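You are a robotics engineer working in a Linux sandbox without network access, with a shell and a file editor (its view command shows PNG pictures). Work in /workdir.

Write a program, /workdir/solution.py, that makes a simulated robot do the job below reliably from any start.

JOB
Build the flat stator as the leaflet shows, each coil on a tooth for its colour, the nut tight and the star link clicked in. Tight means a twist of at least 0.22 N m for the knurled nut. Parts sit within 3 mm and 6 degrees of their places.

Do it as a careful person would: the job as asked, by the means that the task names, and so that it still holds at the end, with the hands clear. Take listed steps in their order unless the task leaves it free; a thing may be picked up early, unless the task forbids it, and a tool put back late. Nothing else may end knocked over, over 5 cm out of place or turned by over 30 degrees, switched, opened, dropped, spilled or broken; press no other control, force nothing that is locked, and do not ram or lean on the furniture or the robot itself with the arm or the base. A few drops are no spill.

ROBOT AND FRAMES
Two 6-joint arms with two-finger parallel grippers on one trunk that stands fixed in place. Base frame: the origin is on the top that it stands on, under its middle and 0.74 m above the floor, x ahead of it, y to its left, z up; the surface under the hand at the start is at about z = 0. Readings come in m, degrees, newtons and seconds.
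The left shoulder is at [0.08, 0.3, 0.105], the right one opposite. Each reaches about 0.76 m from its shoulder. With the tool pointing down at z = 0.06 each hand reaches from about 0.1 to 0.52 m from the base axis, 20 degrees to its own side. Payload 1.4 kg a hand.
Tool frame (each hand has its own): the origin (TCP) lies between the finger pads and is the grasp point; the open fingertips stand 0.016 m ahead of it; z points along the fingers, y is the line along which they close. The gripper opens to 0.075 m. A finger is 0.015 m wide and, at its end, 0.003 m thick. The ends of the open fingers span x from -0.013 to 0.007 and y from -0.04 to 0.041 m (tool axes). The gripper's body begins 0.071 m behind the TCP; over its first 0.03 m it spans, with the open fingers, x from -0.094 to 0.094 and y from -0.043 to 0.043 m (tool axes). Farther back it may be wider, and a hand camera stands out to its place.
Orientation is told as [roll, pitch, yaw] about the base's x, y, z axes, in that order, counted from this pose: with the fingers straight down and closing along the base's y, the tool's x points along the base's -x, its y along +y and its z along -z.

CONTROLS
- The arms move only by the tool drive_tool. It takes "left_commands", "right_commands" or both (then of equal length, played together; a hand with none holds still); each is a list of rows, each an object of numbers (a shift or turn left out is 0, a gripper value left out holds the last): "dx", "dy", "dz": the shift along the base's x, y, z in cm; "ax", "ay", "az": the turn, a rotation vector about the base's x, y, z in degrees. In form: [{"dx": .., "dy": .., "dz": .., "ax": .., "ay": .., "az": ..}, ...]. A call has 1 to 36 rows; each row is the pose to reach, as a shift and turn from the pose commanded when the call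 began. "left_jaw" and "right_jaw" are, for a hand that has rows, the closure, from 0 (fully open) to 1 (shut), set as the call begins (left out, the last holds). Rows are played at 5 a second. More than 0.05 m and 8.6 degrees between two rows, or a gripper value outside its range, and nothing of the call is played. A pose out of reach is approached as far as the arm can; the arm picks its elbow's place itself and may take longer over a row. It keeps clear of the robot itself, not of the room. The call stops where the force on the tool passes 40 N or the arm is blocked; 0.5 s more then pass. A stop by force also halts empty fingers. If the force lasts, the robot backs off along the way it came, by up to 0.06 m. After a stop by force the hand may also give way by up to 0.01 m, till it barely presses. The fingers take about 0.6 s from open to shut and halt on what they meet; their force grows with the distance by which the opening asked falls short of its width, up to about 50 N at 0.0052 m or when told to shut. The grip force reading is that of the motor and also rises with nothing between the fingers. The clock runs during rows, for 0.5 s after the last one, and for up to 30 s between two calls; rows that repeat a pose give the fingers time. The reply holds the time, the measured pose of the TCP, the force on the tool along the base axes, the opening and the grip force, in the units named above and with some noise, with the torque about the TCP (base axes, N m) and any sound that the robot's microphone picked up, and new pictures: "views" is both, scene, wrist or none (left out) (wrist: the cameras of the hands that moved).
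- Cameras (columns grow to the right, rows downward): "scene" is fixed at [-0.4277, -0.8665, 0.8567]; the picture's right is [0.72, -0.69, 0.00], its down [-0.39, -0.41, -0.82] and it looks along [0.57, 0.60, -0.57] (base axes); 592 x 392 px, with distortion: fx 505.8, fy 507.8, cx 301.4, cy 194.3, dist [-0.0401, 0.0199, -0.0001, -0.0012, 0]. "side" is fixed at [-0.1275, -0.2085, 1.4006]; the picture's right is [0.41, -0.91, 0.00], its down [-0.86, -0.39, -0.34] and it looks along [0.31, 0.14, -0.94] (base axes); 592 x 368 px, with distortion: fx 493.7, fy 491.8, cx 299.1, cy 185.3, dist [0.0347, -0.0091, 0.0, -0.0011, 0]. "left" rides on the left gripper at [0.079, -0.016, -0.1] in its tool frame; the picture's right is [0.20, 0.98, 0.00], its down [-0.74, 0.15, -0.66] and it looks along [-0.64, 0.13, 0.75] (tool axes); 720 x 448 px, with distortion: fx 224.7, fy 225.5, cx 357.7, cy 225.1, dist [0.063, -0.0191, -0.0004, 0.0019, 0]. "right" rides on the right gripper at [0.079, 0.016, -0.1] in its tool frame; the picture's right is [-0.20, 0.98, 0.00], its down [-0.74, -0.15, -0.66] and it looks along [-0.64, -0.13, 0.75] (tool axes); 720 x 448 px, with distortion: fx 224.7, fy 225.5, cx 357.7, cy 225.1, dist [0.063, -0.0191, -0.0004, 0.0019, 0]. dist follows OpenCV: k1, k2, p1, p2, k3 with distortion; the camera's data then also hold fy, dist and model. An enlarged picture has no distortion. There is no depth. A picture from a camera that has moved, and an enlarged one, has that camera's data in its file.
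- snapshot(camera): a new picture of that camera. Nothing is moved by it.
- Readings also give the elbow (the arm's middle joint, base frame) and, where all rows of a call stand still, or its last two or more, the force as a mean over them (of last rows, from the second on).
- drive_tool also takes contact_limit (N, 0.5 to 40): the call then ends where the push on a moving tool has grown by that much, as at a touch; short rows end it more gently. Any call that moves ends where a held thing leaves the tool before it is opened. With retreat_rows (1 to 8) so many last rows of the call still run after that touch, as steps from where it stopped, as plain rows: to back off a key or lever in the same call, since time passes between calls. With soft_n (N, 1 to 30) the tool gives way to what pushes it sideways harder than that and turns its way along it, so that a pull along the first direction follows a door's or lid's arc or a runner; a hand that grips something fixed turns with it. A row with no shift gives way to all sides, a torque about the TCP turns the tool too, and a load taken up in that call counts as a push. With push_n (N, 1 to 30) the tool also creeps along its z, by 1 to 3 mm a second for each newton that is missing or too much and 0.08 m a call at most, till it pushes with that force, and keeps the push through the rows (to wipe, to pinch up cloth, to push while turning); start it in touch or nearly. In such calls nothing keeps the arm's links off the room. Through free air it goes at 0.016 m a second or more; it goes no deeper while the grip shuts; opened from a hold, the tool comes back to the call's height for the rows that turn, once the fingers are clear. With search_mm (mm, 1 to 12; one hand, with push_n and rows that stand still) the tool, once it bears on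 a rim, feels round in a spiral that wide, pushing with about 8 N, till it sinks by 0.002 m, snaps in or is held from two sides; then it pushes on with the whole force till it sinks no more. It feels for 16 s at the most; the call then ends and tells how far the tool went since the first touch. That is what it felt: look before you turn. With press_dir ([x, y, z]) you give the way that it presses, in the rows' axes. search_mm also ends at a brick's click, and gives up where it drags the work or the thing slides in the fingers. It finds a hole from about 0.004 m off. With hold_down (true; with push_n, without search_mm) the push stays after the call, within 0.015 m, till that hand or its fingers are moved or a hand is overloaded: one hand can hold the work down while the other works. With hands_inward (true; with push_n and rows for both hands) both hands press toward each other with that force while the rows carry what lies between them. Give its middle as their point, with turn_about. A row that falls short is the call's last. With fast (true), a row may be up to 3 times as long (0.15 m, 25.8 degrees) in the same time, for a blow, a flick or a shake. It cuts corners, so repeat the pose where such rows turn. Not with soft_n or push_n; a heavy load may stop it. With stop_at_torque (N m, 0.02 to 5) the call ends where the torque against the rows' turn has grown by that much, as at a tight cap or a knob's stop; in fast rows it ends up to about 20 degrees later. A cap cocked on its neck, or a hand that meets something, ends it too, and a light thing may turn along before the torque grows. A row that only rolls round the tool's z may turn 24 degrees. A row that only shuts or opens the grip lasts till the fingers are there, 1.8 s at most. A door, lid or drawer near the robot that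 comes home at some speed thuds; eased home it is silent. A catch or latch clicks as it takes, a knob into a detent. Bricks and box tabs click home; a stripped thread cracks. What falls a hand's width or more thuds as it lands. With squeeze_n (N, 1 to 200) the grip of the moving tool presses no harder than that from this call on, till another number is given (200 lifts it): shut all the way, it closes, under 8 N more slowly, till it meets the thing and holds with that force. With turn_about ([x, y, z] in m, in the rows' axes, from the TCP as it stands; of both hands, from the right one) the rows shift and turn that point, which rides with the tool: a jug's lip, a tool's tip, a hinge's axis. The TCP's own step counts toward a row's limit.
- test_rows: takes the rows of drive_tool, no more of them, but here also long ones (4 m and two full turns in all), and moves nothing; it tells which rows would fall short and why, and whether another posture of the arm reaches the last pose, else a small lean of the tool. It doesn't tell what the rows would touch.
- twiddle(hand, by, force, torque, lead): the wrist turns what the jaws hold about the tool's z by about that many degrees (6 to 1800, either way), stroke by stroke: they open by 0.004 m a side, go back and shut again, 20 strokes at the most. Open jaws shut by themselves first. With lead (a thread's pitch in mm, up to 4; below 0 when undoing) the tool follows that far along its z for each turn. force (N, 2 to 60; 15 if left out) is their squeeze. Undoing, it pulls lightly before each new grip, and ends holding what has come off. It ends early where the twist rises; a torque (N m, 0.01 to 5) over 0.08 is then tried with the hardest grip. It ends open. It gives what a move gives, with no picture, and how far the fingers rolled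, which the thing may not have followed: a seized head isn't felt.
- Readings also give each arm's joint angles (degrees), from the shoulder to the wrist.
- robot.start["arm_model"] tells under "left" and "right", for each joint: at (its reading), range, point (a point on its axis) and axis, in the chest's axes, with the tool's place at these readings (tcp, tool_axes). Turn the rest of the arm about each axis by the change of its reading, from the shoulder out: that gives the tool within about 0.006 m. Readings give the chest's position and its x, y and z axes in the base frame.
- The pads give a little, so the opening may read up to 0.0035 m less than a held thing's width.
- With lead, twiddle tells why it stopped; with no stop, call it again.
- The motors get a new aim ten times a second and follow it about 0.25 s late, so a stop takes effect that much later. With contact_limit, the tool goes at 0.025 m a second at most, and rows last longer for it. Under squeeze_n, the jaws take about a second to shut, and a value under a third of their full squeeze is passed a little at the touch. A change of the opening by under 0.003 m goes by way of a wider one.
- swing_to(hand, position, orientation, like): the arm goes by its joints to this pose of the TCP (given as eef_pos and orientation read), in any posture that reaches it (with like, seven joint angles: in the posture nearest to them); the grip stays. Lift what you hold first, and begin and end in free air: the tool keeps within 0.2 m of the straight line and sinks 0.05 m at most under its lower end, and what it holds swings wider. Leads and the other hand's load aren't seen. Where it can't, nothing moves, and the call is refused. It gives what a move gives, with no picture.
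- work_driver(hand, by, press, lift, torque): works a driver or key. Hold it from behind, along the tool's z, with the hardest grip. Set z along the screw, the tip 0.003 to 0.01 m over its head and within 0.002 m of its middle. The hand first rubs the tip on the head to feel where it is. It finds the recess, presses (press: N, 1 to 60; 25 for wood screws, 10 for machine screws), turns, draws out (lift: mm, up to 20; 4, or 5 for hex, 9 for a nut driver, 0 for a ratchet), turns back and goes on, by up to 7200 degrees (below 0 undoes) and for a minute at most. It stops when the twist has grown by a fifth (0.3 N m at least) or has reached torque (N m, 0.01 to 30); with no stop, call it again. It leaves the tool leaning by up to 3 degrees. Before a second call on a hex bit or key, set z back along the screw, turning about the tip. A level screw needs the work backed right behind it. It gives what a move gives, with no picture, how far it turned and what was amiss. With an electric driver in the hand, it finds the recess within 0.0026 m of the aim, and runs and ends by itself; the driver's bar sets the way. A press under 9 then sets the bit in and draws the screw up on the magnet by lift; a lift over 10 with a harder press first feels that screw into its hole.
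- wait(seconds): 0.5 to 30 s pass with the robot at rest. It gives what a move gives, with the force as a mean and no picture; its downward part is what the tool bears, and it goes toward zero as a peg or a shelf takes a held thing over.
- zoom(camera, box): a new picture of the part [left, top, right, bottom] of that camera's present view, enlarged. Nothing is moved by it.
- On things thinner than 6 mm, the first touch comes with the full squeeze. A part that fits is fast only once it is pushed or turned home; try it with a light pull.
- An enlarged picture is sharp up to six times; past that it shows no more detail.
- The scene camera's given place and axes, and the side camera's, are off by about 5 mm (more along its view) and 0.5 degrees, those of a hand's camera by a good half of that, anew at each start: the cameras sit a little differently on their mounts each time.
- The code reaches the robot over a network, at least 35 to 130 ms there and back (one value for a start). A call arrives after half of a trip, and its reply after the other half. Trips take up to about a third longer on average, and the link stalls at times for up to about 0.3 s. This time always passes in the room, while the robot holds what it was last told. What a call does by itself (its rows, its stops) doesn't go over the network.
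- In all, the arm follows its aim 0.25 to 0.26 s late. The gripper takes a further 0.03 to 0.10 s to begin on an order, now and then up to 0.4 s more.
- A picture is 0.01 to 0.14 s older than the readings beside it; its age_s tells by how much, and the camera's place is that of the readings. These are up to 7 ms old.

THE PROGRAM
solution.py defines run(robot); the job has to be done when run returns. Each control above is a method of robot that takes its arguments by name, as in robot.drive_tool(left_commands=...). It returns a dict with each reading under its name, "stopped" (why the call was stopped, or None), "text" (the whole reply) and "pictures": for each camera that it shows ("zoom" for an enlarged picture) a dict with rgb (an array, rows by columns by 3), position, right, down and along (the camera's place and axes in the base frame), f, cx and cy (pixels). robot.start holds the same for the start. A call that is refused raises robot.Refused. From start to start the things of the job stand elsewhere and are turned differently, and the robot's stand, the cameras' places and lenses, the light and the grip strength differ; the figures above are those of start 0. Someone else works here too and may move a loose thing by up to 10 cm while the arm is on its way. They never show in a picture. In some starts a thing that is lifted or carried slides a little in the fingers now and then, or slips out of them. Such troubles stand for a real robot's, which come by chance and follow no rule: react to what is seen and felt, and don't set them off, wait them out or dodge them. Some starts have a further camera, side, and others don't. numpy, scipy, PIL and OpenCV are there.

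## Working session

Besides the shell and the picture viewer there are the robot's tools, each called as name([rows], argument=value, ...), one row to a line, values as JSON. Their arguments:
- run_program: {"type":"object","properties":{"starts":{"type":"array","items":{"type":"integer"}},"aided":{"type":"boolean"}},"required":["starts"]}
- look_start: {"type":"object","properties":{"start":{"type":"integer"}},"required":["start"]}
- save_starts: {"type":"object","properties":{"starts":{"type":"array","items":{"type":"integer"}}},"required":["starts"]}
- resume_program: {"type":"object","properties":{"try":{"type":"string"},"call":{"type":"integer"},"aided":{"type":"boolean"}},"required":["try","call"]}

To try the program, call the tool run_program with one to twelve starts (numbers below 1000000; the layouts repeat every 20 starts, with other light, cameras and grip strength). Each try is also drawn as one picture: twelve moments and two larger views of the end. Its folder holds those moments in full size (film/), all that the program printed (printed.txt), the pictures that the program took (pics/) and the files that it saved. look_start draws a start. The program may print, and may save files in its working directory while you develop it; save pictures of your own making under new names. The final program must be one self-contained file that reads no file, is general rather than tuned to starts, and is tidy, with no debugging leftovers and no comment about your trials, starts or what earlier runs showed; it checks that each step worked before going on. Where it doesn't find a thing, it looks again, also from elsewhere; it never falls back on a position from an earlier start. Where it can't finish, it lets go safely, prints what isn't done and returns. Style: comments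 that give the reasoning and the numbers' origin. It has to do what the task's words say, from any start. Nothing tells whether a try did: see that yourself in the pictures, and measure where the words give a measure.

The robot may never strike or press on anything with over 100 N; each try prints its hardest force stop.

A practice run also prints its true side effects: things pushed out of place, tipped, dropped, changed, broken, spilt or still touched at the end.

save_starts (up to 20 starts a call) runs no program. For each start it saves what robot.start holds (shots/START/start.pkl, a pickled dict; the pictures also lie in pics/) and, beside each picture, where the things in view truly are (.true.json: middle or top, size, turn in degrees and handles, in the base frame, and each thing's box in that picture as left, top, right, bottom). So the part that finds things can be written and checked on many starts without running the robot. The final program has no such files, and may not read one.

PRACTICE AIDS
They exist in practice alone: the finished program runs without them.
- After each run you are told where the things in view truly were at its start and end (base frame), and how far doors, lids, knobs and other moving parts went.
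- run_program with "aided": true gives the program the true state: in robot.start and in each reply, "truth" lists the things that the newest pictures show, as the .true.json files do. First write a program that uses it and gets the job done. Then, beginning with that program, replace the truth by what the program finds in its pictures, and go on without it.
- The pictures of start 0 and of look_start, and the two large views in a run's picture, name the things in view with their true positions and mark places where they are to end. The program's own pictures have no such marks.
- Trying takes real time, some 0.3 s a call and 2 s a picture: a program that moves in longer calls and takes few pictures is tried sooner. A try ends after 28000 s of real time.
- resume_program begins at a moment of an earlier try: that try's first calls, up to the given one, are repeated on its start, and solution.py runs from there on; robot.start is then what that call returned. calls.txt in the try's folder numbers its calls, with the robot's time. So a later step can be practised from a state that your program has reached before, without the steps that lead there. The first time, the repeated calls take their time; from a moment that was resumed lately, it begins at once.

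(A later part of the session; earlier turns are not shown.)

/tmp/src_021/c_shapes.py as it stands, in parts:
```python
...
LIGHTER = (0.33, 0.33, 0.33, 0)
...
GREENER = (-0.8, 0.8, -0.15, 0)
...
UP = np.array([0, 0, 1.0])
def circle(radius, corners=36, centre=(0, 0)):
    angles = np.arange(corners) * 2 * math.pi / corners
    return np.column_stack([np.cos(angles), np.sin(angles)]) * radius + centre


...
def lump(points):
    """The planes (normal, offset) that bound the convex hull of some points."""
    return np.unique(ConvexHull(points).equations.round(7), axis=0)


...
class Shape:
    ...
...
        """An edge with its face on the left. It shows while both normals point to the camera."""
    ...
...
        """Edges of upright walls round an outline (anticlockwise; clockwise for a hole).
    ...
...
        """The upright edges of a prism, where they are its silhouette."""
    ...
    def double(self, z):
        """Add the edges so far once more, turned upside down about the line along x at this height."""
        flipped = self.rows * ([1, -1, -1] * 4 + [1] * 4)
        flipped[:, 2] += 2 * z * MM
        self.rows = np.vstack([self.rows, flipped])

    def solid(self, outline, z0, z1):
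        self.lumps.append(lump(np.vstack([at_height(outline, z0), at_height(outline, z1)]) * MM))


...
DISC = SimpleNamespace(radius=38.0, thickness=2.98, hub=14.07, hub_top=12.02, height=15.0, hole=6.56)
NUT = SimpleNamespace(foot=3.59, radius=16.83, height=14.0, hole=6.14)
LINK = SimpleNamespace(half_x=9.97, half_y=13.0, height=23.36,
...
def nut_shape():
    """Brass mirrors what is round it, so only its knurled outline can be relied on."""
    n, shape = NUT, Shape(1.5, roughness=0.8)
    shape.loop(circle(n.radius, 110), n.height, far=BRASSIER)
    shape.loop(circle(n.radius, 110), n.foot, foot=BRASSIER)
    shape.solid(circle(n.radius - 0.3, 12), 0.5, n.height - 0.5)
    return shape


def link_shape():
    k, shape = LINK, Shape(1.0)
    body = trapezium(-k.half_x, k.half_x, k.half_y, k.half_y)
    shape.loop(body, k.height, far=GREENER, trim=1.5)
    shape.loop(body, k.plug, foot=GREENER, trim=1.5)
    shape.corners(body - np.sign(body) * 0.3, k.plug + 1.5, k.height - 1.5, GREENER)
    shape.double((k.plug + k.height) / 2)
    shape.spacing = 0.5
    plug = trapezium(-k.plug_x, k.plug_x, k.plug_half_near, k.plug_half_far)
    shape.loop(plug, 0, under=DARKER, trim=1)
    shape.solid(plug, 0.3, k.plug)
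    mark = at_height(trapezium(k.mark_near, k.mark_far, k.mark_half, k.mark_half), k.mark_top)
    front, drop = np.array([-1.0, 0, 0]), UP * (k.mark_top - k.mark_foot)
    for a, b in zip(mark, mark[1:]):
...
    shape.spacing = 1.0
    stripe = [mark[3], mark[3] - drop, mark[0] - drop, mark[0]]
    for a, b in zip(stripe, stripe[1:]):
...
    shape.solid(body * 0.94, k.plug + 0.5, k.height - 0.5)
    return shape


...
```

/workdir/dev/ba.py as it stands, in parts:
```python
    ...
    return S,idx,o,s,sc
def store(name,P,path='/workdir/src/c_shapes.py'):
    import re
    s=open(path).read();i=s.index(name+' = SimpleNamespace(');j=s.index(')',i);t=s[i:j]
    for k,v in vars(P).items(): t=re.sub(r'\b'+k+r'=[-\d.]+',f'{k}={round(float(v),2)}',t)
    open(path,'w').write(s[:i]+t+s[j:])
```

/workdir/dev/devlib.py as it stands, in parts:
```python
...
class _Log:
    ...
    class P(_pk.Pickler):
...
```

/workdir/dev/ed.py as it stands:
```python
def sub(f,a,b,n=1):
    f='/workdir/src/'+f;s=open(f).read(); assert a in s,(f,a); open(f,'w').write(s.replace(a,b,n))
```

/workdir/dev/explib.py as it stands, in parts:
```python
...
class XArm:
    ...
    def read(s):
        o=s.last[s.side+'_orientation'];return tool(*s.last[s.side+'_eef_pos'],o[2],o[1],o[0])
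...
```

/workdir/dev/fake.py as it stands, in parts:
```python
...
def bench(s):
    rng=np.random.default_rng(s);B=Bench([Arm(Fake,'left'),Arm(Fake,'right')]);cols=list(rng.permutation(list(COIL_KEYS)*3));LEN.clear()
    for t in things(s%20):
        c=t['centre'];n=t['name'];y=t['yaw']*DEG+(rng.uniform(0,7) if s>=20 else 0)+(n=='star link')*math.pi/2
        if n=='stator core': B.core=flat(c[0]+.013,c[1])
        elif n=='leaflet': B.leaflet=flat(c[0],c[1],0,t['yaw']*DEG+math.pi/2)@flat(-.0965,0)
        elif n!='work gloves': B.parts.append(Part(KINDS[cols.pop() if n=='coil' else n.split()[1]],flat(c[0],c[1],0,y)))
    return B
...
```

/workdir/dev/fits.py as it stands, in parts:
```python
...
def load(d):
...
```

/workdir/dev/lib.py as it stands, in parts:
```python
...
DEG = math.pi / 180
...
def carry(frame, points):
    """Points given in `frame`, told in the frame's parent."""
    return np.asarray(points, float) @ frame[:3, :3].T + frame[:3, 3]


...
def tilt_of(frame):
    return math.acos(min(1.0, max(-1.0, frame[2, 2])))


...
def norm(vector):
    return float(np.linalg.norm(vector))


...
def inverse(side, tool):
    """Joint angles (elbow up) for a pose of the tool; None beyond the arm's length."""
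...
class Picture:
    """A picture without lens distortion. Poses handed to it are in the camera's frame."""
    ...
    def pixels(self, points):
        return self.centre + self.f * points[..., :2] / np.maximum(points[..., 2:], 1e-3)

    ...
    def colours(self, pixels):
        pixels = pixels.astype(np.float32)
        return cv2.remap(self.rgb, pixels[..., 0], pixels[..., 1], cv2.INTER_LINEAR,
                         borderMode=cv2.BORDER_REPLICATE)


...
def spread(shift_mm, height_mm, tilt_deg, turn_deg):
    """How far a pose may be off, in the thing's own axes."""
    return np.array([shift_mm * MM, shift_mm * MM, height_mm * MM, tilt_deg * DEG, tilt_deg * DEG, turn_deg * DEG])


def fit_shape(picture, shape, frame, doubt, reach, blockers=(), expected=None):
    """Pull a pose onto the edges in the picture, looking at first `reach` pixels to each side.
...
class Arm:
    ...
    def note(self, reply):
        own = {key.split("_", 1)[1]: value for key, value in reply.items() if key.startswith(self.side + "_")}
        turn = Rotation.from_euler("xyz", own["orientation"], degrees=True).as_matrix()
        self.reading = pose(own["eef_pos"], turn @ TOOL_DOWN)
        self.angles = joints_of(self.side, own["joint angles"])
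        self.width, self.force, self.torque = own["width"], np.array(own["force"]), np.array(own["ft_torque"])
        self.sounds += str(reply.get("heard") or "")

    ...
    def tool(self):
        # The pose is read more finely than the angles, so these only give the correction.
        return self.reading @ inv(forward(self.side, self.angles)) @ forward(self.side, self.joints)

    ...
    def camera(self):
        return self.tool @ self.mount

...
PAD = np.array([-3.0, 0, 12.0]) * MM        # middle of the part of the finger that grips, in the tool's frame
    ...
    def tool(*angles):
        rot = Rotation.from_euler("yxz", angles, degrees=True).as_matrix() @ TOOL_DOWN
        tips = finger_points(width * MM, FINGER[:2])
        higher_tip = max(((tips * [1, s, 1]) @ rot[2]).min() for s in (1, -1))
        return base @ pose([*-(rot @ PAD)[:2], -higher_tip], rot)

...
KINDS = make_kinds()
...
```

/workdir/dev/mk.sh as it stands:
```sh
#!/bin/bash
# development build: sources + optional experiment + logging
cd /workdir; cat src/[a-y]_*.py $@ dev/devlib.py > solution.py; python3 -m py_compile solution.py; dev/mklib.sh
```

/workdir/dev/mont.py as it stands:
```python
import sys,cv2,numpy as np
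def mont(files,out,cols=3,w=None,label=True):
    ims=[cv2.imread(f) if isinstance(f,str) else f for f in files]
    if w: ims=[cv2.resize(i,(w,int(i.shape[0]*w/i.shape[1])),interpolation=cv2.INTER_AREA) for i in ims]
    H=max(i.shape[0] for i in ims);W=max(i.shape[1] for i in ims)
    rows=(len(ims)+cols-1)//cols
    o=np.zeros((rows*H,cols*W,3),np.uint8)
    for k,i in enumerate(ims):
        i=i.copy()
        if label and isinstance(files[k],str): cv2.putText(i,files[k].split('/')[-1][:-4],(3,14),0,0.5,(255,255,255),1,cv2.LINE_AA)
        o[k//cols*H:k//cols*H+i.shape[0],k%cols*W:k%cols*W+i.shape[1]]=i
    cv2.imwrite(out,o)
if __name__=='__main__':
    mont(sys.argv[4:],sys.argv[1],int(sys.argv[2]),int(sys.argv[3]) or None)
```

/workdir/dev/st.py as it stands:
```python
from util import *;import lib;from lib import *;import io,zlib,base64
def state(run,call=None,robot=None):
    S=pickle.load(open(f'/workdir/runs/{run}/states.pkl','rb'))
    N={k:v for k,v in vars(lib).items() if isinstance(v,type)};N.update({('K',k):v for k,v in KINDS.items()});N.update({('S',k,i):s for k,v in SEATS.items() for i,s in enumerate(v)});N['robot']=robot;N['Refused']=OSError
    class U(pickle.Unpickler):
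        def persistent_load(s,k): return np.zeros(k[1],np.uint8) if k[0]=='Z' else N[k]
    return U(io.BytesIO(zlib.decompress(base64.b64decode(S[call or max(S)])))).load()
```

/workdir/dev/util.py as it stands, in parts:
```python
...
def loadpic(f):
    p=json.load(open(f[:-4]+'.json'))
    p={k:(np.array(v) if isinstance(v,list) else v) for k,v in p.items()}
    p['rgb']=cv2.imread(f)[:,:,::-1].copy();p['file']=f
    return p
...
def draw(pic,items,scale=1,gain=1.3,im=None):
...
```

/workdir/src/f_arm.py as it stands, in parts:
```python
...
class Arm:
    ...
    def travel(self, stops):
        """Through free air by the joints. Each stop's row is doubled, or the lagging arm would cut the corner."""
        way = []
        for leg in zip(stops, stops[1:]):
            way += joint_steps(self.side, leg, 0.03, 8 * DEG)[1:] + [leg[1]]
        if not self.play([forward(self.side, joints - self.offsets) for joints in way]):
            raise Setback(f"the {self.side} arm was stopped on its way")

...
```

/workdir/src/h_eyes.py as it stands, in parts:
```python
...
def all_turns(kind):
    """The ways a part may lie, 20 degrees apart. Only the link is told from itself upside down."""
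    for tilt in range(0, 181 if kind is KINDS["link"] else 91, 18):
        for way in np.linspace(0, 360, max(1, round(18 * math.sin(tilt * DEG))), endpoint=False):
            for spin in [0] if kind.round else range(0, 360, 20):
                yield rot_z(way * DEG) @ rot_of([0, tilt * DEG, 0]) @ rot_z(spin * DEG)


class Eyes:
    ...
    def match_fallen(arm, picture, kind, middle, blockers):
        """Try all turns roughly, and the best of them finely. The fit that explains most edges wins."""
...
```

View /workdir/dev/m.png

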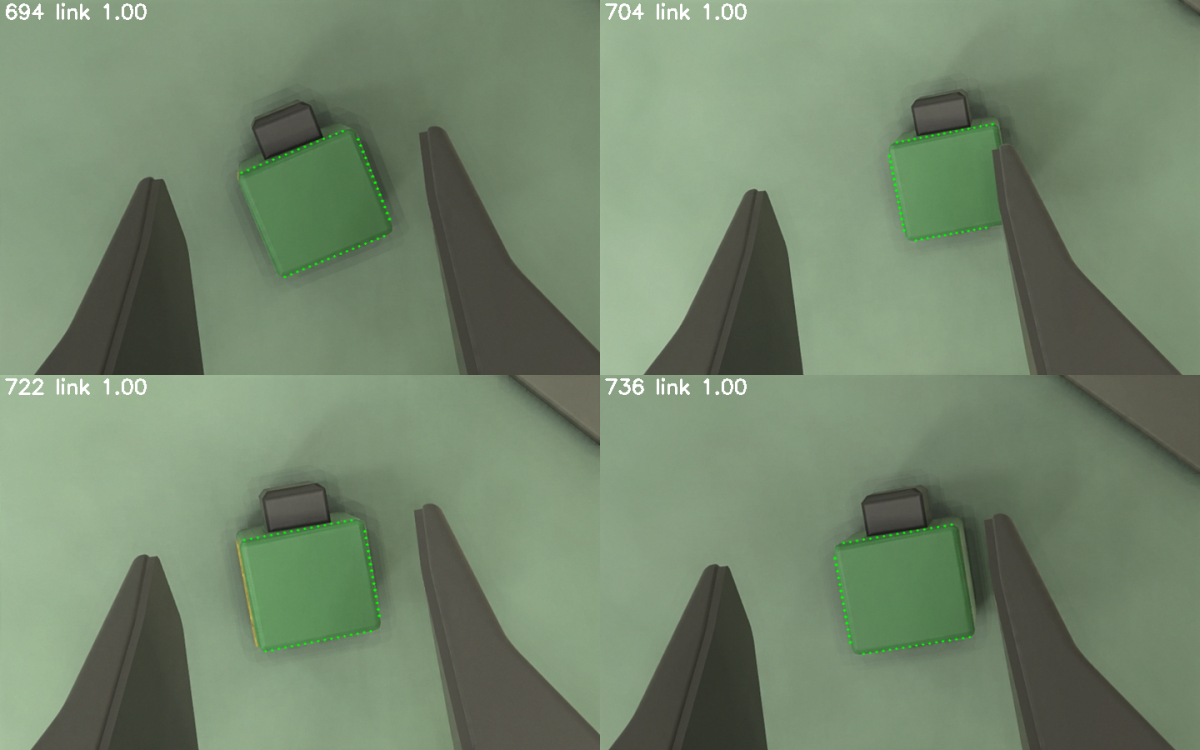

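```bash
cd /workdir/dev; sed -n 1,135p ../src/c_shapes.py; sed -n 140,145p ../src/c_shapes.py; sed -n 228,240p ../src/c_shapes.py; cat util.py; python3 fits.py 022_start111 686 690
```

```text
# ----------------------------------------------------------------- shapes
# A thing is located by fitting its edges to a picture. Each edge has a key:
# weights for red, green and blue whose sum is higher on the thing's side of
# the edge than on anything that may lie behind it. If the fourth number is 1,
# the sum must also be above zero there, which rules out the edges of grey things.

LIGHTER = (0.33, 0.33, 0.33, 0)
DARKER = (-0.33, -0.33, -0.33, 0)
TANNER = (0.8, 0.0, -0.8, 0)
PALER = (0.5, 0.1, 0.4, 0)
LESS_TAN = (-0.8, 0.0, 0.6, 0)
LESS_GREEN = (0.8, -0.9, 0.0, 0)
GREENER = (-0.8, 0.8, -0.15, 0)
YELLOWER = (0.3, 0.5, -0.8, 0)
BRASSIER = (0.3, 0.5, -1.3, 0)
COIL_KEYS = {"red": (0.7, -0.7, 0.0, 1), "yellow": (0.3, 0.5, -0.85, 1), "blue": (-0.6, -0.1, 0.7, 1)}
UP = np.array([0, 0, 1.0])


def circle(radius, corners=36, centre=(0, 0)):
    angles = np.arange(corners) * 2 * math.pi / corners
    return np.column_stack([np.cos(angles), np.sin(angles)]) * radius + centre


def trapezium(x0, x1, half0, half1):
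    """Outline from x0 to x1, with these half widths at its two ends."""
    return np.array([[x0, -half0], [x1, -half1], [x1, half1], [x0, half0]], float)


def shrunk(outline, by):
    """The outline with each of its sides moved inward."""
    sides = np.roll(outline, -1, axis=0) - outline
    inward = sides[:, ::-1] * [-1, 1] / np.linalg.norm(sides, axis=1, keepdims=True)
    before = np.roll(inward, 1, axis=0)
    return outline + by * (inward + before) / (1 + (inward * before).sum(1, keepdims=True))


def at_height(outline, z):
    return np.column_stack([outline, np.full(len(outline), z)])


def lump(points):
    """The planes (normal, offset) that bound the convex hull of some points."""
    return np.unique(ConvexHull(points).equations.round(7), axis=0)


def placed(lumps, frame):
    back = inv(frame)
    return [planes @ back for planes in lumps]


class Shape:
    """Edge points to look for and convex lumps that hide them; built in mm, kept in m."""

    def __init__(self, spacing, roughness=0.35):
        self.spacing, self.roughness = spacing, roughness * MM
        self.rows = np.zeros((0, 16))
        self.lumps = []

    def edge(self, start, end, face, other, key, trim=0.0):
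        """An edge with its face on the left. It shows while both normals point to the camera."""
        start, end = np.asarray(start, float), np.asarray(end, float)
        length = norm(end - start)
        along = (end - start) / length
        count = max(1, round((length - 2 * trim) / self.spacing))
        steps = trim + (np.arange(count) + 0.5) / count * (length - 2 * trim)
        rows = [np.concatenate([(start + s * along) * MM, along, face, other, key]) for s in steps]
        self.rows = np.vstack([self.rows, rows])

    def loop(self, outline, z, far=None, near=None, foot=None, under=None, trim=0.0):
        """Edges of upright walls round an outline (anticlockwise; clockwise for a hole).

        Keys are given for the top edge where its wall is turned away (far) or shows
        (near), and for the lower edge of a wall that shows (foot) or is turned away (under).
        """
        points = at_height(outline, z)
        for a, b in zip(points, np.roll(points, -1, axis=0)):
            wall = np.cross(b - a, UP) / norm(b - a)
            if far:
                self.edge(a, b, UP, -wall, far, trim)
            if near:
                self.edge(a, b, UP, wall, near, trim)
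            if foot:
                self.edge(a, b, wall, UP + 0.3 * wall, foot, trim)
            if under:
                self.edge(b, a, -UP, -wall, under, trim)

    def chamfer(self, outline, z, inset, rise, far=None, near=None, trim=0.0):
        """Edges of a chamfer that rises inward from walls that end at z."""
        low, high = at_height(outline, z), at_height(shrunk(outline, inset), z + rise)
        for i in range(len(low)):
            a, b = low[i - 1], low[i]
            wall = np.cross(b - a, UP) / norm(b - a)
            slope = (wall * rise + UP * inset) / math.hypot(rise, inset)
            if near:
                self.edge(a, b, slope, wall, near, trim)
            if far:
                self.edge(a, b, slope, -wall, far, trim)
                self.edge(high[i - 1], high[i], UP, -slope, far, trim)

    def corners(self, outline, z0, z1, key):
        """The upright edges of a prism, where they are its silhouette."""
        low, high = at_height(outline, z0), at_height(outline, z1)
        walls = np.cross(np.roll(low, -1, axis=0) - low, UP)
        walls /= np.linalg.norm(walls, axis=1, keepdims=True)
        for i, wall in enumerate(walls):
            self.edge(high[i], low[i], wall, -walls[i - 1], key)
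            self.edge(low[i], high[i], walls[i - 1], -wall, key)

    def double(self, z):
        """Add the edges so far once more, turned upside down about the line along x at this height."""
        flipped = self.rows * ([1, -1, -1] * 4 + [1] * 4)
        flipped[:, 2] += 2 * z * MM
        self.rows = np.vstack([self.rows, flipped])

    def solid(self, outline, z0, z1):
        self.lumps.append(lump(np.vstack([at_height(outline, z0), at_height(outline, z1)]) * MM))


# Sizes in mm, measured in enlarged pictures of the parts taken from many sides.
# The core's frame stands on the bench under the stud, with the socket toward -x.
# A loose part's frame is in the middle of its underside.

CORE = SimpleNamespace(
    rim_out=77.12, rim_in=71.95, rim_top=20.51, rim_foot=4.76, rim_inset=0.64, rim_rise=0.93, floor=15.0,
    tooth_in=39.14, tooth_out=60.83, tooth_half_in=6.74, tooth_half_out=14.58,
    tooth_wall=36.11,
    stud=5.5, stud_top=58.5,
    plate_near=-111.93, plate_far=95.02, plate_half=104.98, plate_top=4.0,
    block_near=-104.0, block_half=18.0, block_top=20.84,
    socket_near=-100.69, socket_far=-81.5, socket_half=12.55, socket_top=27.33,
    mark_near=-100.43, mark_far=-97.6, mark_half=5.13, mark_top=27.61)
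COIL = SimpleNamespace(
LINK = SimpleNamespace(half_x=9.97, half_y=13.0, height=23.36,
                       plug=6.73, plug_x=4.8, plug_half_near=6.8, plug_half_far=9.0,
                       mark_near=-10.36, mark_far=-6.58, mark_half=5.1, mark_top=24.2, mark_foot=6.95)


def tooth_angle(tooth):
    for a, b in zip(mark, mark[1:]):
        shape.edge(a, b, UP, UP, TANNER, 0.6)
    shape.edge(mark[3], mark[0], UP, -front, TANNER, 0.6)
    shape.spacing = 1.0
    stripe = [mark[3], mark[3] - drop, mark[0] - drop, mark[0]]
    for a, b in zip(stripe, stripe[1:]):
        shape.edge(a, b, front, front, TANNER, 0.8)
    shape.solid(body * 0.94, k.plug + 0.5, k.height - 0.5)
    return shape


# One finger in the tool's frame (mm): height z, from x to x, and thickness. It is
# a thin blade up to 11 mm behind the TCP and a thick wedge from there on.
import json,glob,pickle,cv2,numpy as np,os,sys
from mont import mont
np.set_printoptions(precision=2,suppress=True,linewidth=170)
def loadpic(f):
    p=json.load(open(f[:-4]+'.json'))
    p={k:(np.array(v) if isinstance(v,list) else v) for k,v in p.items()}
    p['rgb']=cv2.imread(f)[:,:,::-1].copy();p['file']=f
    return p
def loadrun(d):
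    """list of (call name, kwargs, reply, last readings, picture file)"""
    C=pickle.load(open(d+'/log.pkl','rb'));F=sorted([f for f in glob.glob(d+'/pics/*.png') if not os.path.basename(f).startswith('000_')],key=lambda f:int(os.path.basename(f).split('_')[0]))
    out=[];last=C[0][2];k=max(0,len(F)-sum(len(r.get('pictures',{})) for _,_,r in C[1:]))
    for n,kw,r in C[1:]:
        if 'right_eef_pos' in r: last=r
        f=None
        if r.get('pictures'): f=F[k];k+=len(r['pictures'])
        out.append((n,kw,r,last,f))
    return out
def pj(p,X):
    d=np.asarray(X)-p['position'];z=d@p['along']
    return np.stack([p['cx']+p['f']*(d@p['right'])/z,p['cy']+p['f']*(d@p['down'])/z],-1)
def rect(p,O,U,V,ur,vr,s,grid=10,gain=1.6):
    """picture laid on the plane O+uU+vV; ranges in mm, s px per mm, v upward"""
    u=np.arange(ur[0],ur[1],1/s);v=np.arange(vr[1],vr[0],-1/s);uu,vv=np.meshgrid(u,v)
    m=pj(p,np.array(O)+uu[...,None]*1e-3*np.array(U)+vv[...,None]*1e-3*np.array(V)).astype(np.float32)
    im=np.clip(cv2.remap(p['rgb'][:,:,::-1],m[...,0]-.5,m[...,1]-.5,cv2.INTER_CUBIC)*float(gain),0,255).astype(np.uint8);o=im.copy()
    for a in range(-1000,1000,grid):
        x=int(round((a-ur[0])*s));y=int(round((vr[1]-a)*s))
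        cv2.line(o,(x,0),(x,5000),(255,255,0),1);cv2.line(o,(0,y),(5000,y),(255,255,0),1)
    im=cv2.addWeighted(im,.8,o,.2,0)
    for a in range(-1000,1000,grid*2):
        x=int(round((a-ur[0])*s));y=int(round((vr[1]-a)*s))
        cv2.putText(im,str(a),(x-8,12),0,.4,(255,255,255));cv2.putText(im,str(a),(0,y+4),0,.4,(255,255,255))
    return im
def draw(pic,items,scale=1,gain=1.3,im=None):
    import lib
    if im is None: im=cv2.resize(np.clip(pic.rgb[:,:,::-1]*gain,0,255).astype(np.uint8),None,fx=scale,fy=scale,interpolation=cv2.INTER_CUBIC)
    for shape,frame,bl in items:
        rows=shape.rows[lib.edges_in_view(pic,shape,frame,bl)]
        if not len(rows): continue
        px,n,_=lib.edge_geometry(pic,rows,frame);o,s=lib.nearest_edges(pic,px,n,rows[:,12:],2)
        for p,a,b in zip(px,o,s):
            cv2.circle(im,tuple(int(v) for v in np.round(((p+.5)*scale-.5)*16)),14,(0,255,0) if b>0 and abs(a)<1 else (255,0,255),-1,cv2.LINE_AA,4)
    return im
def cam_nom(side):
    import lib
    s=1 if side=='right' else -1
    r=np.array([-0.2028*s,0.9792,0]);a=np.array([-0.6432,-0.1332*s,0.754]);a/=lib.norm(a);r-=a*(a@r);r/=lib.norm(r)
    return lib.pose((0.0785,0.0163*s,-0.1005),np.array([r,np.cross(a,r),a]).T)
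def readpose(L,s):
    import lib
    return lib.pose(L[s+'_eef_pos'],lib.Rotation.from_euler('xyz',L[s+'_orientation'],degrees=True).as_matrix()@lib.TOOL_DOWN)
def commands(R):
    import lib
    cmd={};out=[]
    for n,kw,r,last,f in R:
        if n=='swing_to': cmd[kw['hand']]=readpose({'a_eef_pos':kw['position'],'a_orientation':kw['orientation']},'a')
        if n=='drive_tool':
            for s in cmd:
                if s+'_commands' in kw:
                    w=kw[s+'_commands'][-1];cmd[s]=lib.moved(cmd[s],np.array([w.get(k,0) for k in ('dx','dy','dz','ax','ay','az')])*[.01,.01,.01,lib.DEG,lib.DEG,lib.DEG])
        out.append(dict(cmd))
    return out
def plot(panels,out,cols=3,w=420,h=220):
    ims=[]
    for title,series in panels:
        im=np.full((h,w,3),255,np.uint8);X=np.concatenate([s[0] for s in series]);Y=np.concatenate([s[1] for s in series])
        x0,x1,y0,y1=X.min(),X.max()+1e-9,Y.min(),Y.max()+1e-9
        for k,s in enumerate(series):
            col=[(200,0,0),(0,0,220),(0,150,0),(0,140,220),(160,0,160),(0,0,0)][k%6]
            P=np.c_[40+(np.array(s[0])-x0)/(x1-x0)*(w-50),h-20-(np.array(s[1])-y0)/(y1-y0)*(h-40)].astype(int)
            for p in P: cv2.circle(im,tuple(int(v) for v in p),2,col,-1)
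            if len(s)>2: cv2.polylines(im,[P.astype(np.int32)],False,col,1)
        for t,p in ((title,(60,12)),(f'{y1:.2f}',(0,24)),(f'{y0:.2f}',(0,h-20)),(f'{x0:.2f}',(35,h-4)),(f'{x1:.2f}',(w-50,h-4))): cv2.putText(im,t,p,0,.4,(0,0,0))
        ims.append(im)
    mont(ims,out,cols)
def track(d):
    """(call number, side, kwargs, command, reply) of each drive"""
    import lib
    d=glob.glob('/workdir/runs/'+d)[0];C=pickle.load(open(d+'/log.pkl','rb'));cmd={s:readpose(C[0][2],s) for s in('left','right')};out=[]
    for i,(n,kw,r) in enumerate(C):
        for s in cmd:
            if n=='drive_tool' and s+'_commands' in kw and 'refused' not in r:
                w=kw[s+'_commands'][-1];cmd[s]=lib.moved(cmd[s],np.array([w.get(k,0) for k in ('dx','dy','dz','ax','ay','az')])*[.01,.01,.01,lib.DEG,lib.DEG,lib.DEG])
                out.append((i,s,kw,cmd[s],r))
                if r['stopped']: cmd[s]=readpose(r,s)
    return out
```

View /workdir/dev/m.png

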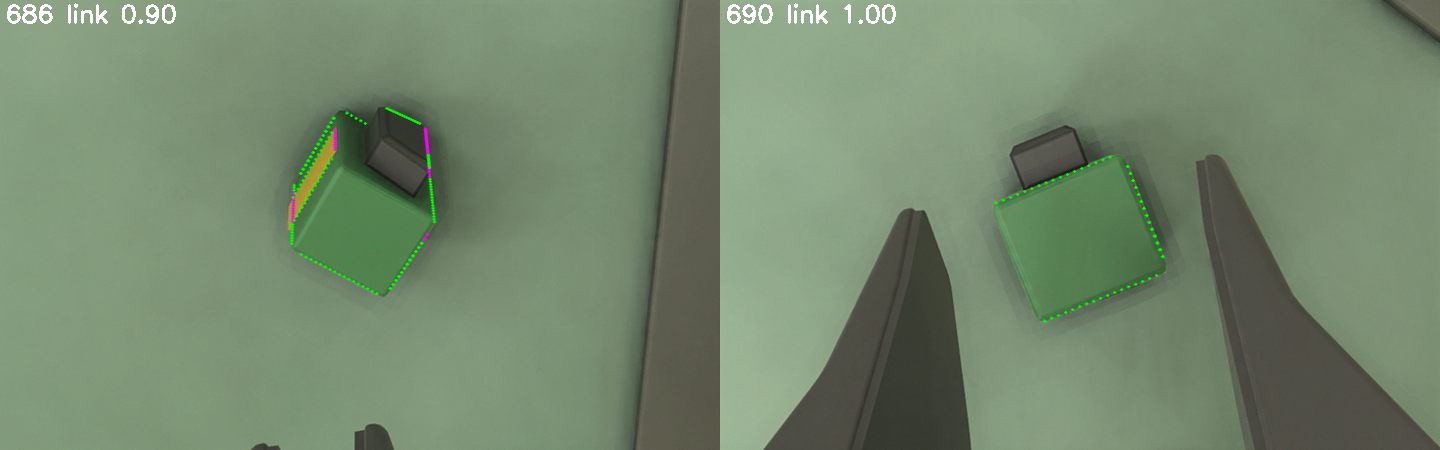

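```bash
cd /workdir/dev; cat > t1.py <<'E'
from st import *
import fits
J=state('022_start111');B=J.bench;a=B.arms[1]
C=pickle.load(open('/workdir/runs/022_start111/log.pkl','rb'));F=fits.load('/workdir/runs/022_start111')
for i in (697,698,739,740):
    a.note(C[i][2]);print(i,'pad',carry(a.tool,PAD)*1e3,'tip',carry(a.tool,[-.003,0,.016])*1e3,'z',a.tool[:3,2],'y',a.tool[:3,1])
for f in F:
    if f['kind']=='link':
        a.note(f['last']);P=a.camera@f['pose'];print(f['i'],round(f['share'],2),f['found'],'mid',carry(P,[0,0,.012])*1e3,'z',P[:3,2],'y',P[:3,1],'dist',round(f['pose'][2,3]*1e3))
E
python3 t1.py
```

```text
697 pad [ 323.11 -277.5    28.56] tip [ 322.31 -275.73   25.07] z [-0.2   0.44 -0.87] y [0.73 0.66 0.17]
698 pad [ 321.95 -275.81   29.89] tip [ 321.13 -273.99   26.42] z [-0.2   0.46 -0.87] y [0.74 0.65 0.17]
739 pad [ 331.25 -261.94   31.32] tip [ 329.94 -260.45   27.85] z [-0.33  0.37 -0.87] y [ 0.75  0.66 -0.  ]
740 pad [ 330.96 -261.3    30.84] tip [ 329.64 -259.8    27.38] z [-0.33  0.38 -0.87] y [ 0.75  0.66 -0.  ]
55 1.0 113 mid [ 200.19 -203.34    9.53] z [0.02 0.   1.  ] y [-0.71 -0.71  0.01] dist 197
666 0.0 0 mid [ 198.83 -204.2    12.  ] z [-0.  0.  1.] y [-0.71 -0.71 -0.  ] dist 178
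669 1.0 113 mid [ 178.72 -258.68   10.87] z [0.01 0.01 1.  ] y [ 0.99 -0.13 -0.01] dist 208
673 1.0 113 mid [ 176.78 -258.74   11.58] z [0.02 0.01 1.  ] y [ 0.99 -0.13 -0.02] dist 184
678 0.81 38 mid [ 176.83 -260.03   45.67] z [ 0.   -0.04  1.  ] y [ 0.99 -0.13 -0.  ] dist 154
686 0.9 191 mid [ 329.16 -277.08    9.09] z [ 0.8  -0.6  -0.05] y [ 0.06 -0.    1.  ] dist 242
690 1.0 62 mid [ 324.75 -276.85   23.41] z [ 0.8 -0.6  0. ] y [0.02 0.03 1.  ] dist 167
692 1.0 62 mid [ 324.46 -276.6    24.29] z [ 0.8  -0.6   0.03] y [-0.    0.04  1.  ] dist 175
694 1.0 62 mid [ 324.3  -275.54   24.03] z [ 0.8  -0.6   0.03] y [-0.01  0.04  1.  ] dist 176
704 1.0 58 mid [ 328.27 -267.22   24.5 ] z [ 0.67 -0.74  0.  ] y [0. 0. 1.] dist 175
706 1.0 61 mid [ 329.07 -268.2    25.15] z [ 0.67 -0.74 -0.  ] y [0.01 0.01 1.  ] dist 177
708 1.0 62 mid [ 329.16 -268.27   24.46] z [ 0.67 -0.75 -0.01] y [0.02 0.   1.  ] dist 178
718 1.0 62 mid [ 327.68 -267.54   23.84] z [ 0.67 -0.74  0.03] y [-0.02  0.02  1.  ] dist 175
720 1.0 62 mid [ 327.35 -267.8    23.95] z [ 0.67 -0.74  0.03] y [-0.02  0.03  1.  ] dist 175
722 1.0 62 mid [ 327.29 -267.6    23.96] z [ 0.67 -0.74  0.03] y [-0.01  0.03  1.  ] dist 176
732 1.0 56 mid [ 332.03 -259.12   24.18] z [ 0.65 -0.76  0.01] y [-0.    0.01  1.  ] dist 175
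734 1.0 62 mid [ 332.57 -258.37   24.46] z [ 0.65 -0.76 -0.  ] y [0.01 0.   1.  ] dist 175
736 1.0 62 mid [ 332.53 -258.59   24.68] z [ 0.65 -0.76 -0.  ] y [0.01 0.   1.  ] dist 175
746 1.0 62 mid [ 332.76 -259.02   25.68] z [ 0.65 -0.76 -0.03] y [ 0.04 -0.    1.  ] dist 175
748 1.0 62 mid [ 332.99 -259.91   25.31] z [ 0.64 -0.76 -0.03] y [ 0.05 -0.    1.  ] dist 177
```

```bash
cd /workdir/dev; cat refit.py; sed -n 178,205p ../src/c_shapes.py; cat > t2.py <<'E'
from st import *
import fits
F=fits.load('/workdir/runs/022_start110');ims=[]
for f in F:
    if f['i'] in (405,409,411,424):
        pic=Picture(loadpic(f['file']));P=f['pose'];z=.0176
        u=np.arange(-20,20,.1)*1e-3;uu,vv=np.meshgrid(u,u);X=np.stack([uu,-vv,uu*0+z],-1)
        im=np.clip(pic.colours(pic.pixels(carry(P,X)))[:,:,::-1]*1.4,0,255).astype(np.uint8).copy()
        for r in (70,110):
            for a in range(0,360,15): cv2.circle(im,(int(200+r*math.cos(a*DEG)),int(200+r*math.sin(a*DEG))),1,(255,255,0),-1)
        ims.append(im)
mont(ims,'m.png',4,360)
E
python3 t2.py
```

```text
"""refit.py RUNS kind : refit recorded fits with the present shapes"""
from fits import *
name=sys.argv[2];rng=np.random.default_rng(0)
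for d in sorted(glob.glob('/workdir/runs/'+sys.argv[1])):
    o=[]
    for f in load(d):
        if f['kind']!=name or f['share']<0.45: continue
        C=pickle.load(open(d+'/log.pkl','rb'));lens=loadpic(d+f"/pics/000_{f['side']}.png")
        g=lib.HAND_GREY/np.median(lens['rgb'][370:440,320:400].reshape(-1,3),axis=0)
        pic=lib.Picture(loadpic(f['file']),g);S=lib.KINDS[name].shape
        r=lib.fit_shape(pic,S,f['pose'],lib.spread(2,2,4,4),12,f['bl'])
        o.append(f"{f['i']}:{f['share']:.2f}>{r.share:.2f}({lib.norm(lib.gap(f['pose'],r.pose)[:3])*1000:.1f})")
    print(d[14:],*o)
    return shape


def coil_shape(colour):
    c, shape, key = COIL, Shape(1.2), COIL_KEYS[colour]
    outline = trapezium(c.inner, c.outer, c.half_inner, c.half_outer)
    hole = trapezium(c.hole_inner, c.hole_outer, c.hole_half_inner, c.hole_half_outer)
    lit = tuple(np.add(key, LIGHTER) * [0.7, 0.7, 0.7, 0])      # the hole's walls have the top's colour, in shade
    shape.loop(outline, c.height, far=key, trim=2.5)
    shape.loop(outline, c.height - c.flange, foot=key, trim=2.5)
    shape.loop(hole[::-1], c.height, far=lit, near=lit, trim=1.2)
    shape.loop(outline, c.foot, foot=key, trim=2.5)
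    shape.double(c.height / 2)
    shape.solid(outline * 0.98, 0.5, c.height - 0.5)
    return shape


def disc_shape():
    d, shape = DISC, Shape(2.0)
    shape.loop(circle(d.radius, 72), d.thickness, far=PALER, near=LIGHTER)
    shape.loop(circle(d.radius, 72), 0, foot=TANNER)
    shape.loop(circle(d.hole, 60)[::-1], d.height, far=LIGHTER, near=LIGHTER)
    shape.loop(circle(d.hub), d.hub_top + 2, near=LIGHTER)
    shape.solid(circle(d.radius - 0.3, 18), 0, d.thickness - 0.3)
    shape.solid(circle(d.hub - 0.3, 12), 0, d.height - 0.5)
    return shape
```

View /workdir/dev/m.png

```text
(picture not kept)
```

```bash
cd /workdir/dev; grep -n "corners(" ../src/*.py; python3 - <<'E'
from ed import sub
s=open('/workdir/src/c_shapes.py').read()
a=s.index('    def corners(');b=s.index('    def double(')
sub('c_shapes.py',s[a:b],'''    def bevelled_box(self, middle, halves, bevel, key):
        """The edges of a box, each where it is the silhouette: one of its two faces shows and the other doesn't."""
        signs = np.array(list(itertools.product((1, -1), repeat=3)))
        points = np.vstack([middle + signs * (halves - bevel * (1 - axis)) for axis in np.eye(3)])
        for front, back in itertools.permutations(lump(points), 2):
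            ends = [p for p in points if all(abs(plane @ [*p, 1]) < 1e-3 for plane in (front, back))]
            ends.sort(key=lambda p: p @ np.cross(front[:3], back[:3]))
            if len(ends) == 2 and norm(ends[1] - ends[0]) > 2 * bevel:
                self.edge(*ends, 20 * front[:3], -20 * back[:3], key, 0.8)      # long normals: no blind angles

''')
sub('c_shapes.py','''    shape.loop(body, k.height, far=GREENER, trim=1.5)
    shape.loop(body, k.plug, foot=GREENER, trim=1.5)
    shape.corners(body - np.sign(body) * 0.3, k.plug + 1.5, k.height - 1.5, GREENER)
    shape.double((k.plug + k.height) / 2)
''','''    halves = np.array([k.half_x, k.half_y, (k.height - k.plug) / 2 + k.bevel])
    shape.bevelled_box(UP * (k.plug + k.height) / 2, halves, k.bevel, GREENER)
''')
sub('c_shapes.py','height=23.36,','height=23.36, bevel=0.65,')
sub('c_shapes.py','foot=None, under=None, trim','foot=None, under=None, brim=None, trim')
sub('c_shapes.py','''        (near), and for the lower edge of a wall that shows (foot) or is turned away (under).
''','''        (near), for the lower edge of a wall that shows (foot), and for the edge of an
        underside that shows, where its wall is turned away (under) or shows too (brim).
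''')
sub('c_shapes.py','''                self.edge(b, a, -UP, -wall, under, trim)
''','''                self.edge(b, a, -UP, -wall, under, trim)
            if brim:
                self.edge(b, a, -UP, wall, brim, trim)
''')
sub('c_shapes.py','''    shape.solid(circle(n.radius - 0.3, 12), 0.5, n.height - 0.5)
''','''    shape.double((n.foot + n.height) / 2)
    shape.loop(circle(n.collar, 110), 0, brim=LIGHTER)      # shows only when it lies upside down
    shape.solid(circle(n.radius - 0.3, 12), n.foot + 0.5, n.height - 0.5)
''')
sub('c_shapes.py','height=14.0, hole=6.14','height=14.0, collar=12.0')
sub('h_eyes.py','''Only the link is told from itself upside down."""
    for tilt in range(0, 181 if kind is KINDS["link"] else 91, 18):''','''A coil is the same both ways up; the disc has no hold on its back."""
    for tilt in range(0, 181 if kind in (KINDS["nut"], KINDS["link"]) else 91, 18):''')
sub('f_arm.py','''        way = []
        for leg in zip(stops, stops[1:]):
''','''        way, stops = [], [inverse(self.side, self.aim), *stops[1:]]
        for leg in zip(stops, stops[1:]):
''')
E
./mk.sh; python3 refit.py '021_start2*' link | cut -c1-330
cat > t3.py <<'E'
from st import *
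import fits
for s in sys.argv[2:]:
  for d in glob.glob('/workdir/runs/'+s):
    J=state(d[14:]);o=[];k=KINDS[sys.argv[1]]
    for f in [f for f in fits.load(d) if f['kind']==sys.argv[1] and f['pose'][2,3]>.19 and f['share']>.6][:4]:
        a=next(a for a in J.bench.arms if a.side==f['side']);a.note(f['last']);pic=Picture(loadpic(f['file']),J.eyes.gains[a])
        r=Eyes.match_fallen(a,pic,k,carry(a.camera@f['pose'],[.002,.002,k.height/2]),f['bl'])
        o.append(f"{f['i']}:{tilt_of(r.pose)/DEG:.0f}/{r.share:.2f}/{r.found}/z{carry(r.pose,k.corners)[:,2].min()*1e3:.0f}")
    print(d[14:],*o)
E
python3 t3.py nut '022_*'
```

```text
../src/c_shapes.py:103:    def corners(self, outline, z0, z1, key):
../src/c_shapes.py:220:    shape.corners(body - np.sign(body) * 0.3, k.plug + 1.5, k.height - 1.5, GREENER)
021_start20 61:0.95>0.93(0.5) 538:0.94>0.94(0.1) 543:0.92>0.91(0.0) 546:0.92>0.91(0.0) 549:0.92>0.91(0.0) 553:0.92>0.91(0.0)
021_start21 48:0.81>0.82(1.6) 557:0.93>0.94(0.4) 559:0.93>0.92(0.4) 561:0.93>0.94(0.4) 567:0.80>0.87(1.2) 569:0.80>0.92(0.3) 578:0.94>0.94(0.1) 580:0.94>0.93(0.1) 585:0.91>0.91(0.0) 588:0.91>0.91(0.0) 591:0.91>0.91(0.0) 595:0.91>0.91(0.0) 598:0.91>0.91(0.0) 601:0.91>0.91(0.0) 604:0.91>0.91(0.0) 608:0.91>0.91(0.0) 611:0.91>0.91(0
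021_start23 44:0.92>0.73(0.3) 523:0.94>0.94(0.2) 525:0.94>0.93(0.0) 527:0.94>0.94(0.0) 532:0.91>0.91(0.0) 535:0.92>0.92(0.0) 538:0.92>0.92(0.1)
021_start24 53:0.93>0.85(1.2) 586:0.93>0.94(0.1) 588:0.94>0.94(0.1) 593:0.90>0.90(0.1) 596:0.92>0.92(0.0) 599:0.92>0.92(0.1) 602:0.92>0.92(0.2)
021_start25 46:0.94>0.94(1.4) 516:0.94>0.94(0.3) 521:0.91>0.91(0.0) 524:0.91>0.91(0.0) 527:0.91>0.91(0.0) 530:0.91>0.91(0.0) 533:0.89>0.89(0.0) 536:0.91>0.91(0.0)
021_start27 47:0.94>0.93(0.8) 476:1.00>0.86(0.2) 478:1.00>0.89(0.2) 480:1.00>0.90(0.2) 485:0.90>0.90(0.3) 488:1.00>0.98(0.8) 491:1.00>0.98(0.9) 494:1.00>1.00(1.4)
021_start28 50:0.88>0.94(0.1) 535:0.94>0.87(0.2) 537:0.93>0.89(0.2) 542:0.92>0.92(0.0) 545:0.92>0.92(0.0) 548:0.92>0.92(0.0) 552:0.92>0.92(0.0) 555:0.92>0.92(0.0) 558:0.92>0.92(0.0)
022_start106 47:1/1.00/101/z2 518:89/0.93/97/z2
022_start113 49:1/0.99/101/z-0 528:1/1.00/95/z-2
022_start117 49:1/1.00/104/z-0 50:133/1.00/32/z2
022_start111 49:2/1.00/98/z-1
022_start102 50:1/0.99/98/z-0 444:2/1.00/95/z-1
022_start112 56:2/1.00/98/z-1
022_start110 45:0/1.00/95/z1 405:179/0.99/151/z3
022_start109 51:1/1.00/102/z-0 492:1/1.00/98/z-1
```

```bash
cd /workdir/dev; cat > t4.py <<'E'
from st import *
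import fits
ims=[]
for d,I in (('021_start23',[44]),('021_start27',[476,494]),('021_start24',[53]),('021_start28',[535]),('022_start111',[690,722,686])):
    J=state(d)
    for f in fits.load('/workdir/runs/'+d):
        if f['i'] in I:
            a=next(a for a in J.bench.arms if a.side==f['side']);a.note(f['last']);pic=Picture(loadpic(f['file']),J.eyes.gains[a])
            r=fit_shape(pic,f['shape'],f['pose'],spread(7,7,4,4),12,f['bl']);im=draw(pic,[(f['shape'],r.pose,f['bl'])],2)
            px=pic.pixels(carry(r.pose,KINDS['link'].corners))*2;c=px.mean(0);h=int(np.ptp(px,axis=0).max()*1.1)
            im=cv2.resize(cv2.getRectSubPix(im,(h,h),tuple(c)),(360,360));cv2.putText(im,f"{f['i']} {r.share:.2f} z{carry(a.camera@r.pose,[0,0,.012])[2]*1e3:.1f}",(5,22),0,.7,(255,255,255),2);ims.append(im)
mont(ims,'m.png',4,360)
E
python3 t4.py
```

```text
(no output)
```

View /workdir/dev/m.png

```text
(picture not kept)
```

```bash
cd /workdir/dev; python3 - <<'E'
from ed import sub
sub('c_shapes.py','''                self.edge(*ends, 20 * front[:3], -20 * back[:3], key, 0.8)      # long normals: no blind angles
''','''                # The longer a normal, the flatter a view counts. A side seen very flat mirrors the bench.
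                self.edge(*ends, front[:3] * (0.5 if abs(front[:3]).max() > 0.99 else 20), -20 * back[:3], key, 0.8)
''')
E
./mk.sh; python3 refit.py '021_*' link | cut -c1-200; python3 t3.py link '022_*'
```

```text
021_start14 60:0.78>0.93(0.3) 512:0.93>0.93(0.1) 517:0.91>0.91(0.0) 520:0.91>0.91(0.0) 523:0.91>0.91(0.0) 526:0.91>0.91(0.0)
021_start18 60:0.94>0.93(0.2) 455:1.00>1.00(0.3) 460:0.79>0.70(0.8) 463:1.00>1.00(0.8) 466:1.00>0.97(0.5) 469:1.00>1.00(0.5)
021_start19 55:0.95>1.00(2.2) 523:0.94>0.93(0.1) 528:0.91>0.91(0.1) 531:0.91>0.91(0.0) 534:0.91>0.91(0.0) 538:0.91>0.91(0.0)
021_start20 61:0.95>0.93(0.6) 538:0.94>0.94(0.1) 543:0.92>0.91(0.0) 546:0.92>0.91(0.0) 549:0.92>0.91(0.0) 553:0.92>0.91(0.0)
021_start21 48:0.81>0.92(1.8) 557:0.93>0.92(0.1) 559:0.93>0.92(0.4) 561:0.93>0.92(0.4) 567:0.80>0.86(1.7) 569:0.80>0.90(1.5) 578:0.94>0.93(0.1) 580:0.94>0.93(0.0) 585:0.91>0.91(0.0) 588:0.91>0.91(0.0)
021_start23 44:0.92>0.91(0.3) 523:0.94>0.94(0.2) 525:0.94>0.93(0.0) 527:0.94>0.93(0.0) 532:0.91>0.91(0.0) 535:0.92>0.92(0.0) 538:0.92>0.92(0.0)
021_start24 53:0.93>0.93(1.1) 586:0.93>0.94(0.1) 588:0.94>0.94(0.1) 593:0.90>0.90(0.1) 596:0.92>0.92(0.0) 599:0.92>0.92(0.1) 602:0.92>0.92(0.2)
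021_start25 46:0.94>0.94(1.4) 516:0.94>0.93(0.1) 521:0.91>0.91(0.0) 524:0.91>0.91(0.0) 527:0.91>0.91(0.0) 530:0.91>0.91(0.0) 533:0.89>0.89(0.0) 536:0.91>0.91(0.0)
021_start27 47:0.94>0.93(0.8) 476:1.00>1.00(0.2) 478:1.00>1.00(0.3) 480:1.00>1.00(0.3) 485:0.90>0.90(0.6) 488:1.00>0.98(1.1) 491:1.00>0.98(0.8) 494:1.00>0.98(0.9)
021_start28 50:0.88>0.93(0.2) 535:0.94>0.93(0.1) 537:0.93>0.93(0.1) 542:0.92>0.91(0.0) 545:0.92>0.91(0.0) 548:0.92>0.91(0.0) 552:0.92>0.91(0.0) 555:0.92>0.91(0.0) 558:0.92>0.91(0.0)
021_start35 45:0.95>0.92(1.4) 484:0.92>0.92(0.3) 489:1.00>1.00(0.3) 491:1.00>1.00(0.3) 499:0.94>0.93(0.1) 504:0.91>0.91(0.0) 507:0.91>0.91(0.0) 510:0.91>0.91(0.0) 513:0.91>0.91(0.0)
021_start36 50:0.95>0.94(1.3) 500:0.93>0.93(0.1) 505:0.92>0.91(0.0) 508:0.92>0.91(0.0) 511:0.92>0.91(0.0) 514:0.92>0.91(0.0)
022_start106 48:0/0.93/145/z0 709:90/0.93/137/z-1
022_start113 42:0/0.94/169/z-3 669:0/0.94/169/z-4
022_start117 51:0/0.89/89/z-2
022_start111 55:1/1.00/100/z-3 669:1/1.00/83/z-1 686:92/0.95/141/z-7
022_start102 44:0/1.00/141/z-4
022_start112 57:0/0.94/169/z-1
022_start110 46:0/0.94/168/z-2
022_start109 46:0/0.93/167/z-1 635:0/0.93/137/z-1
```

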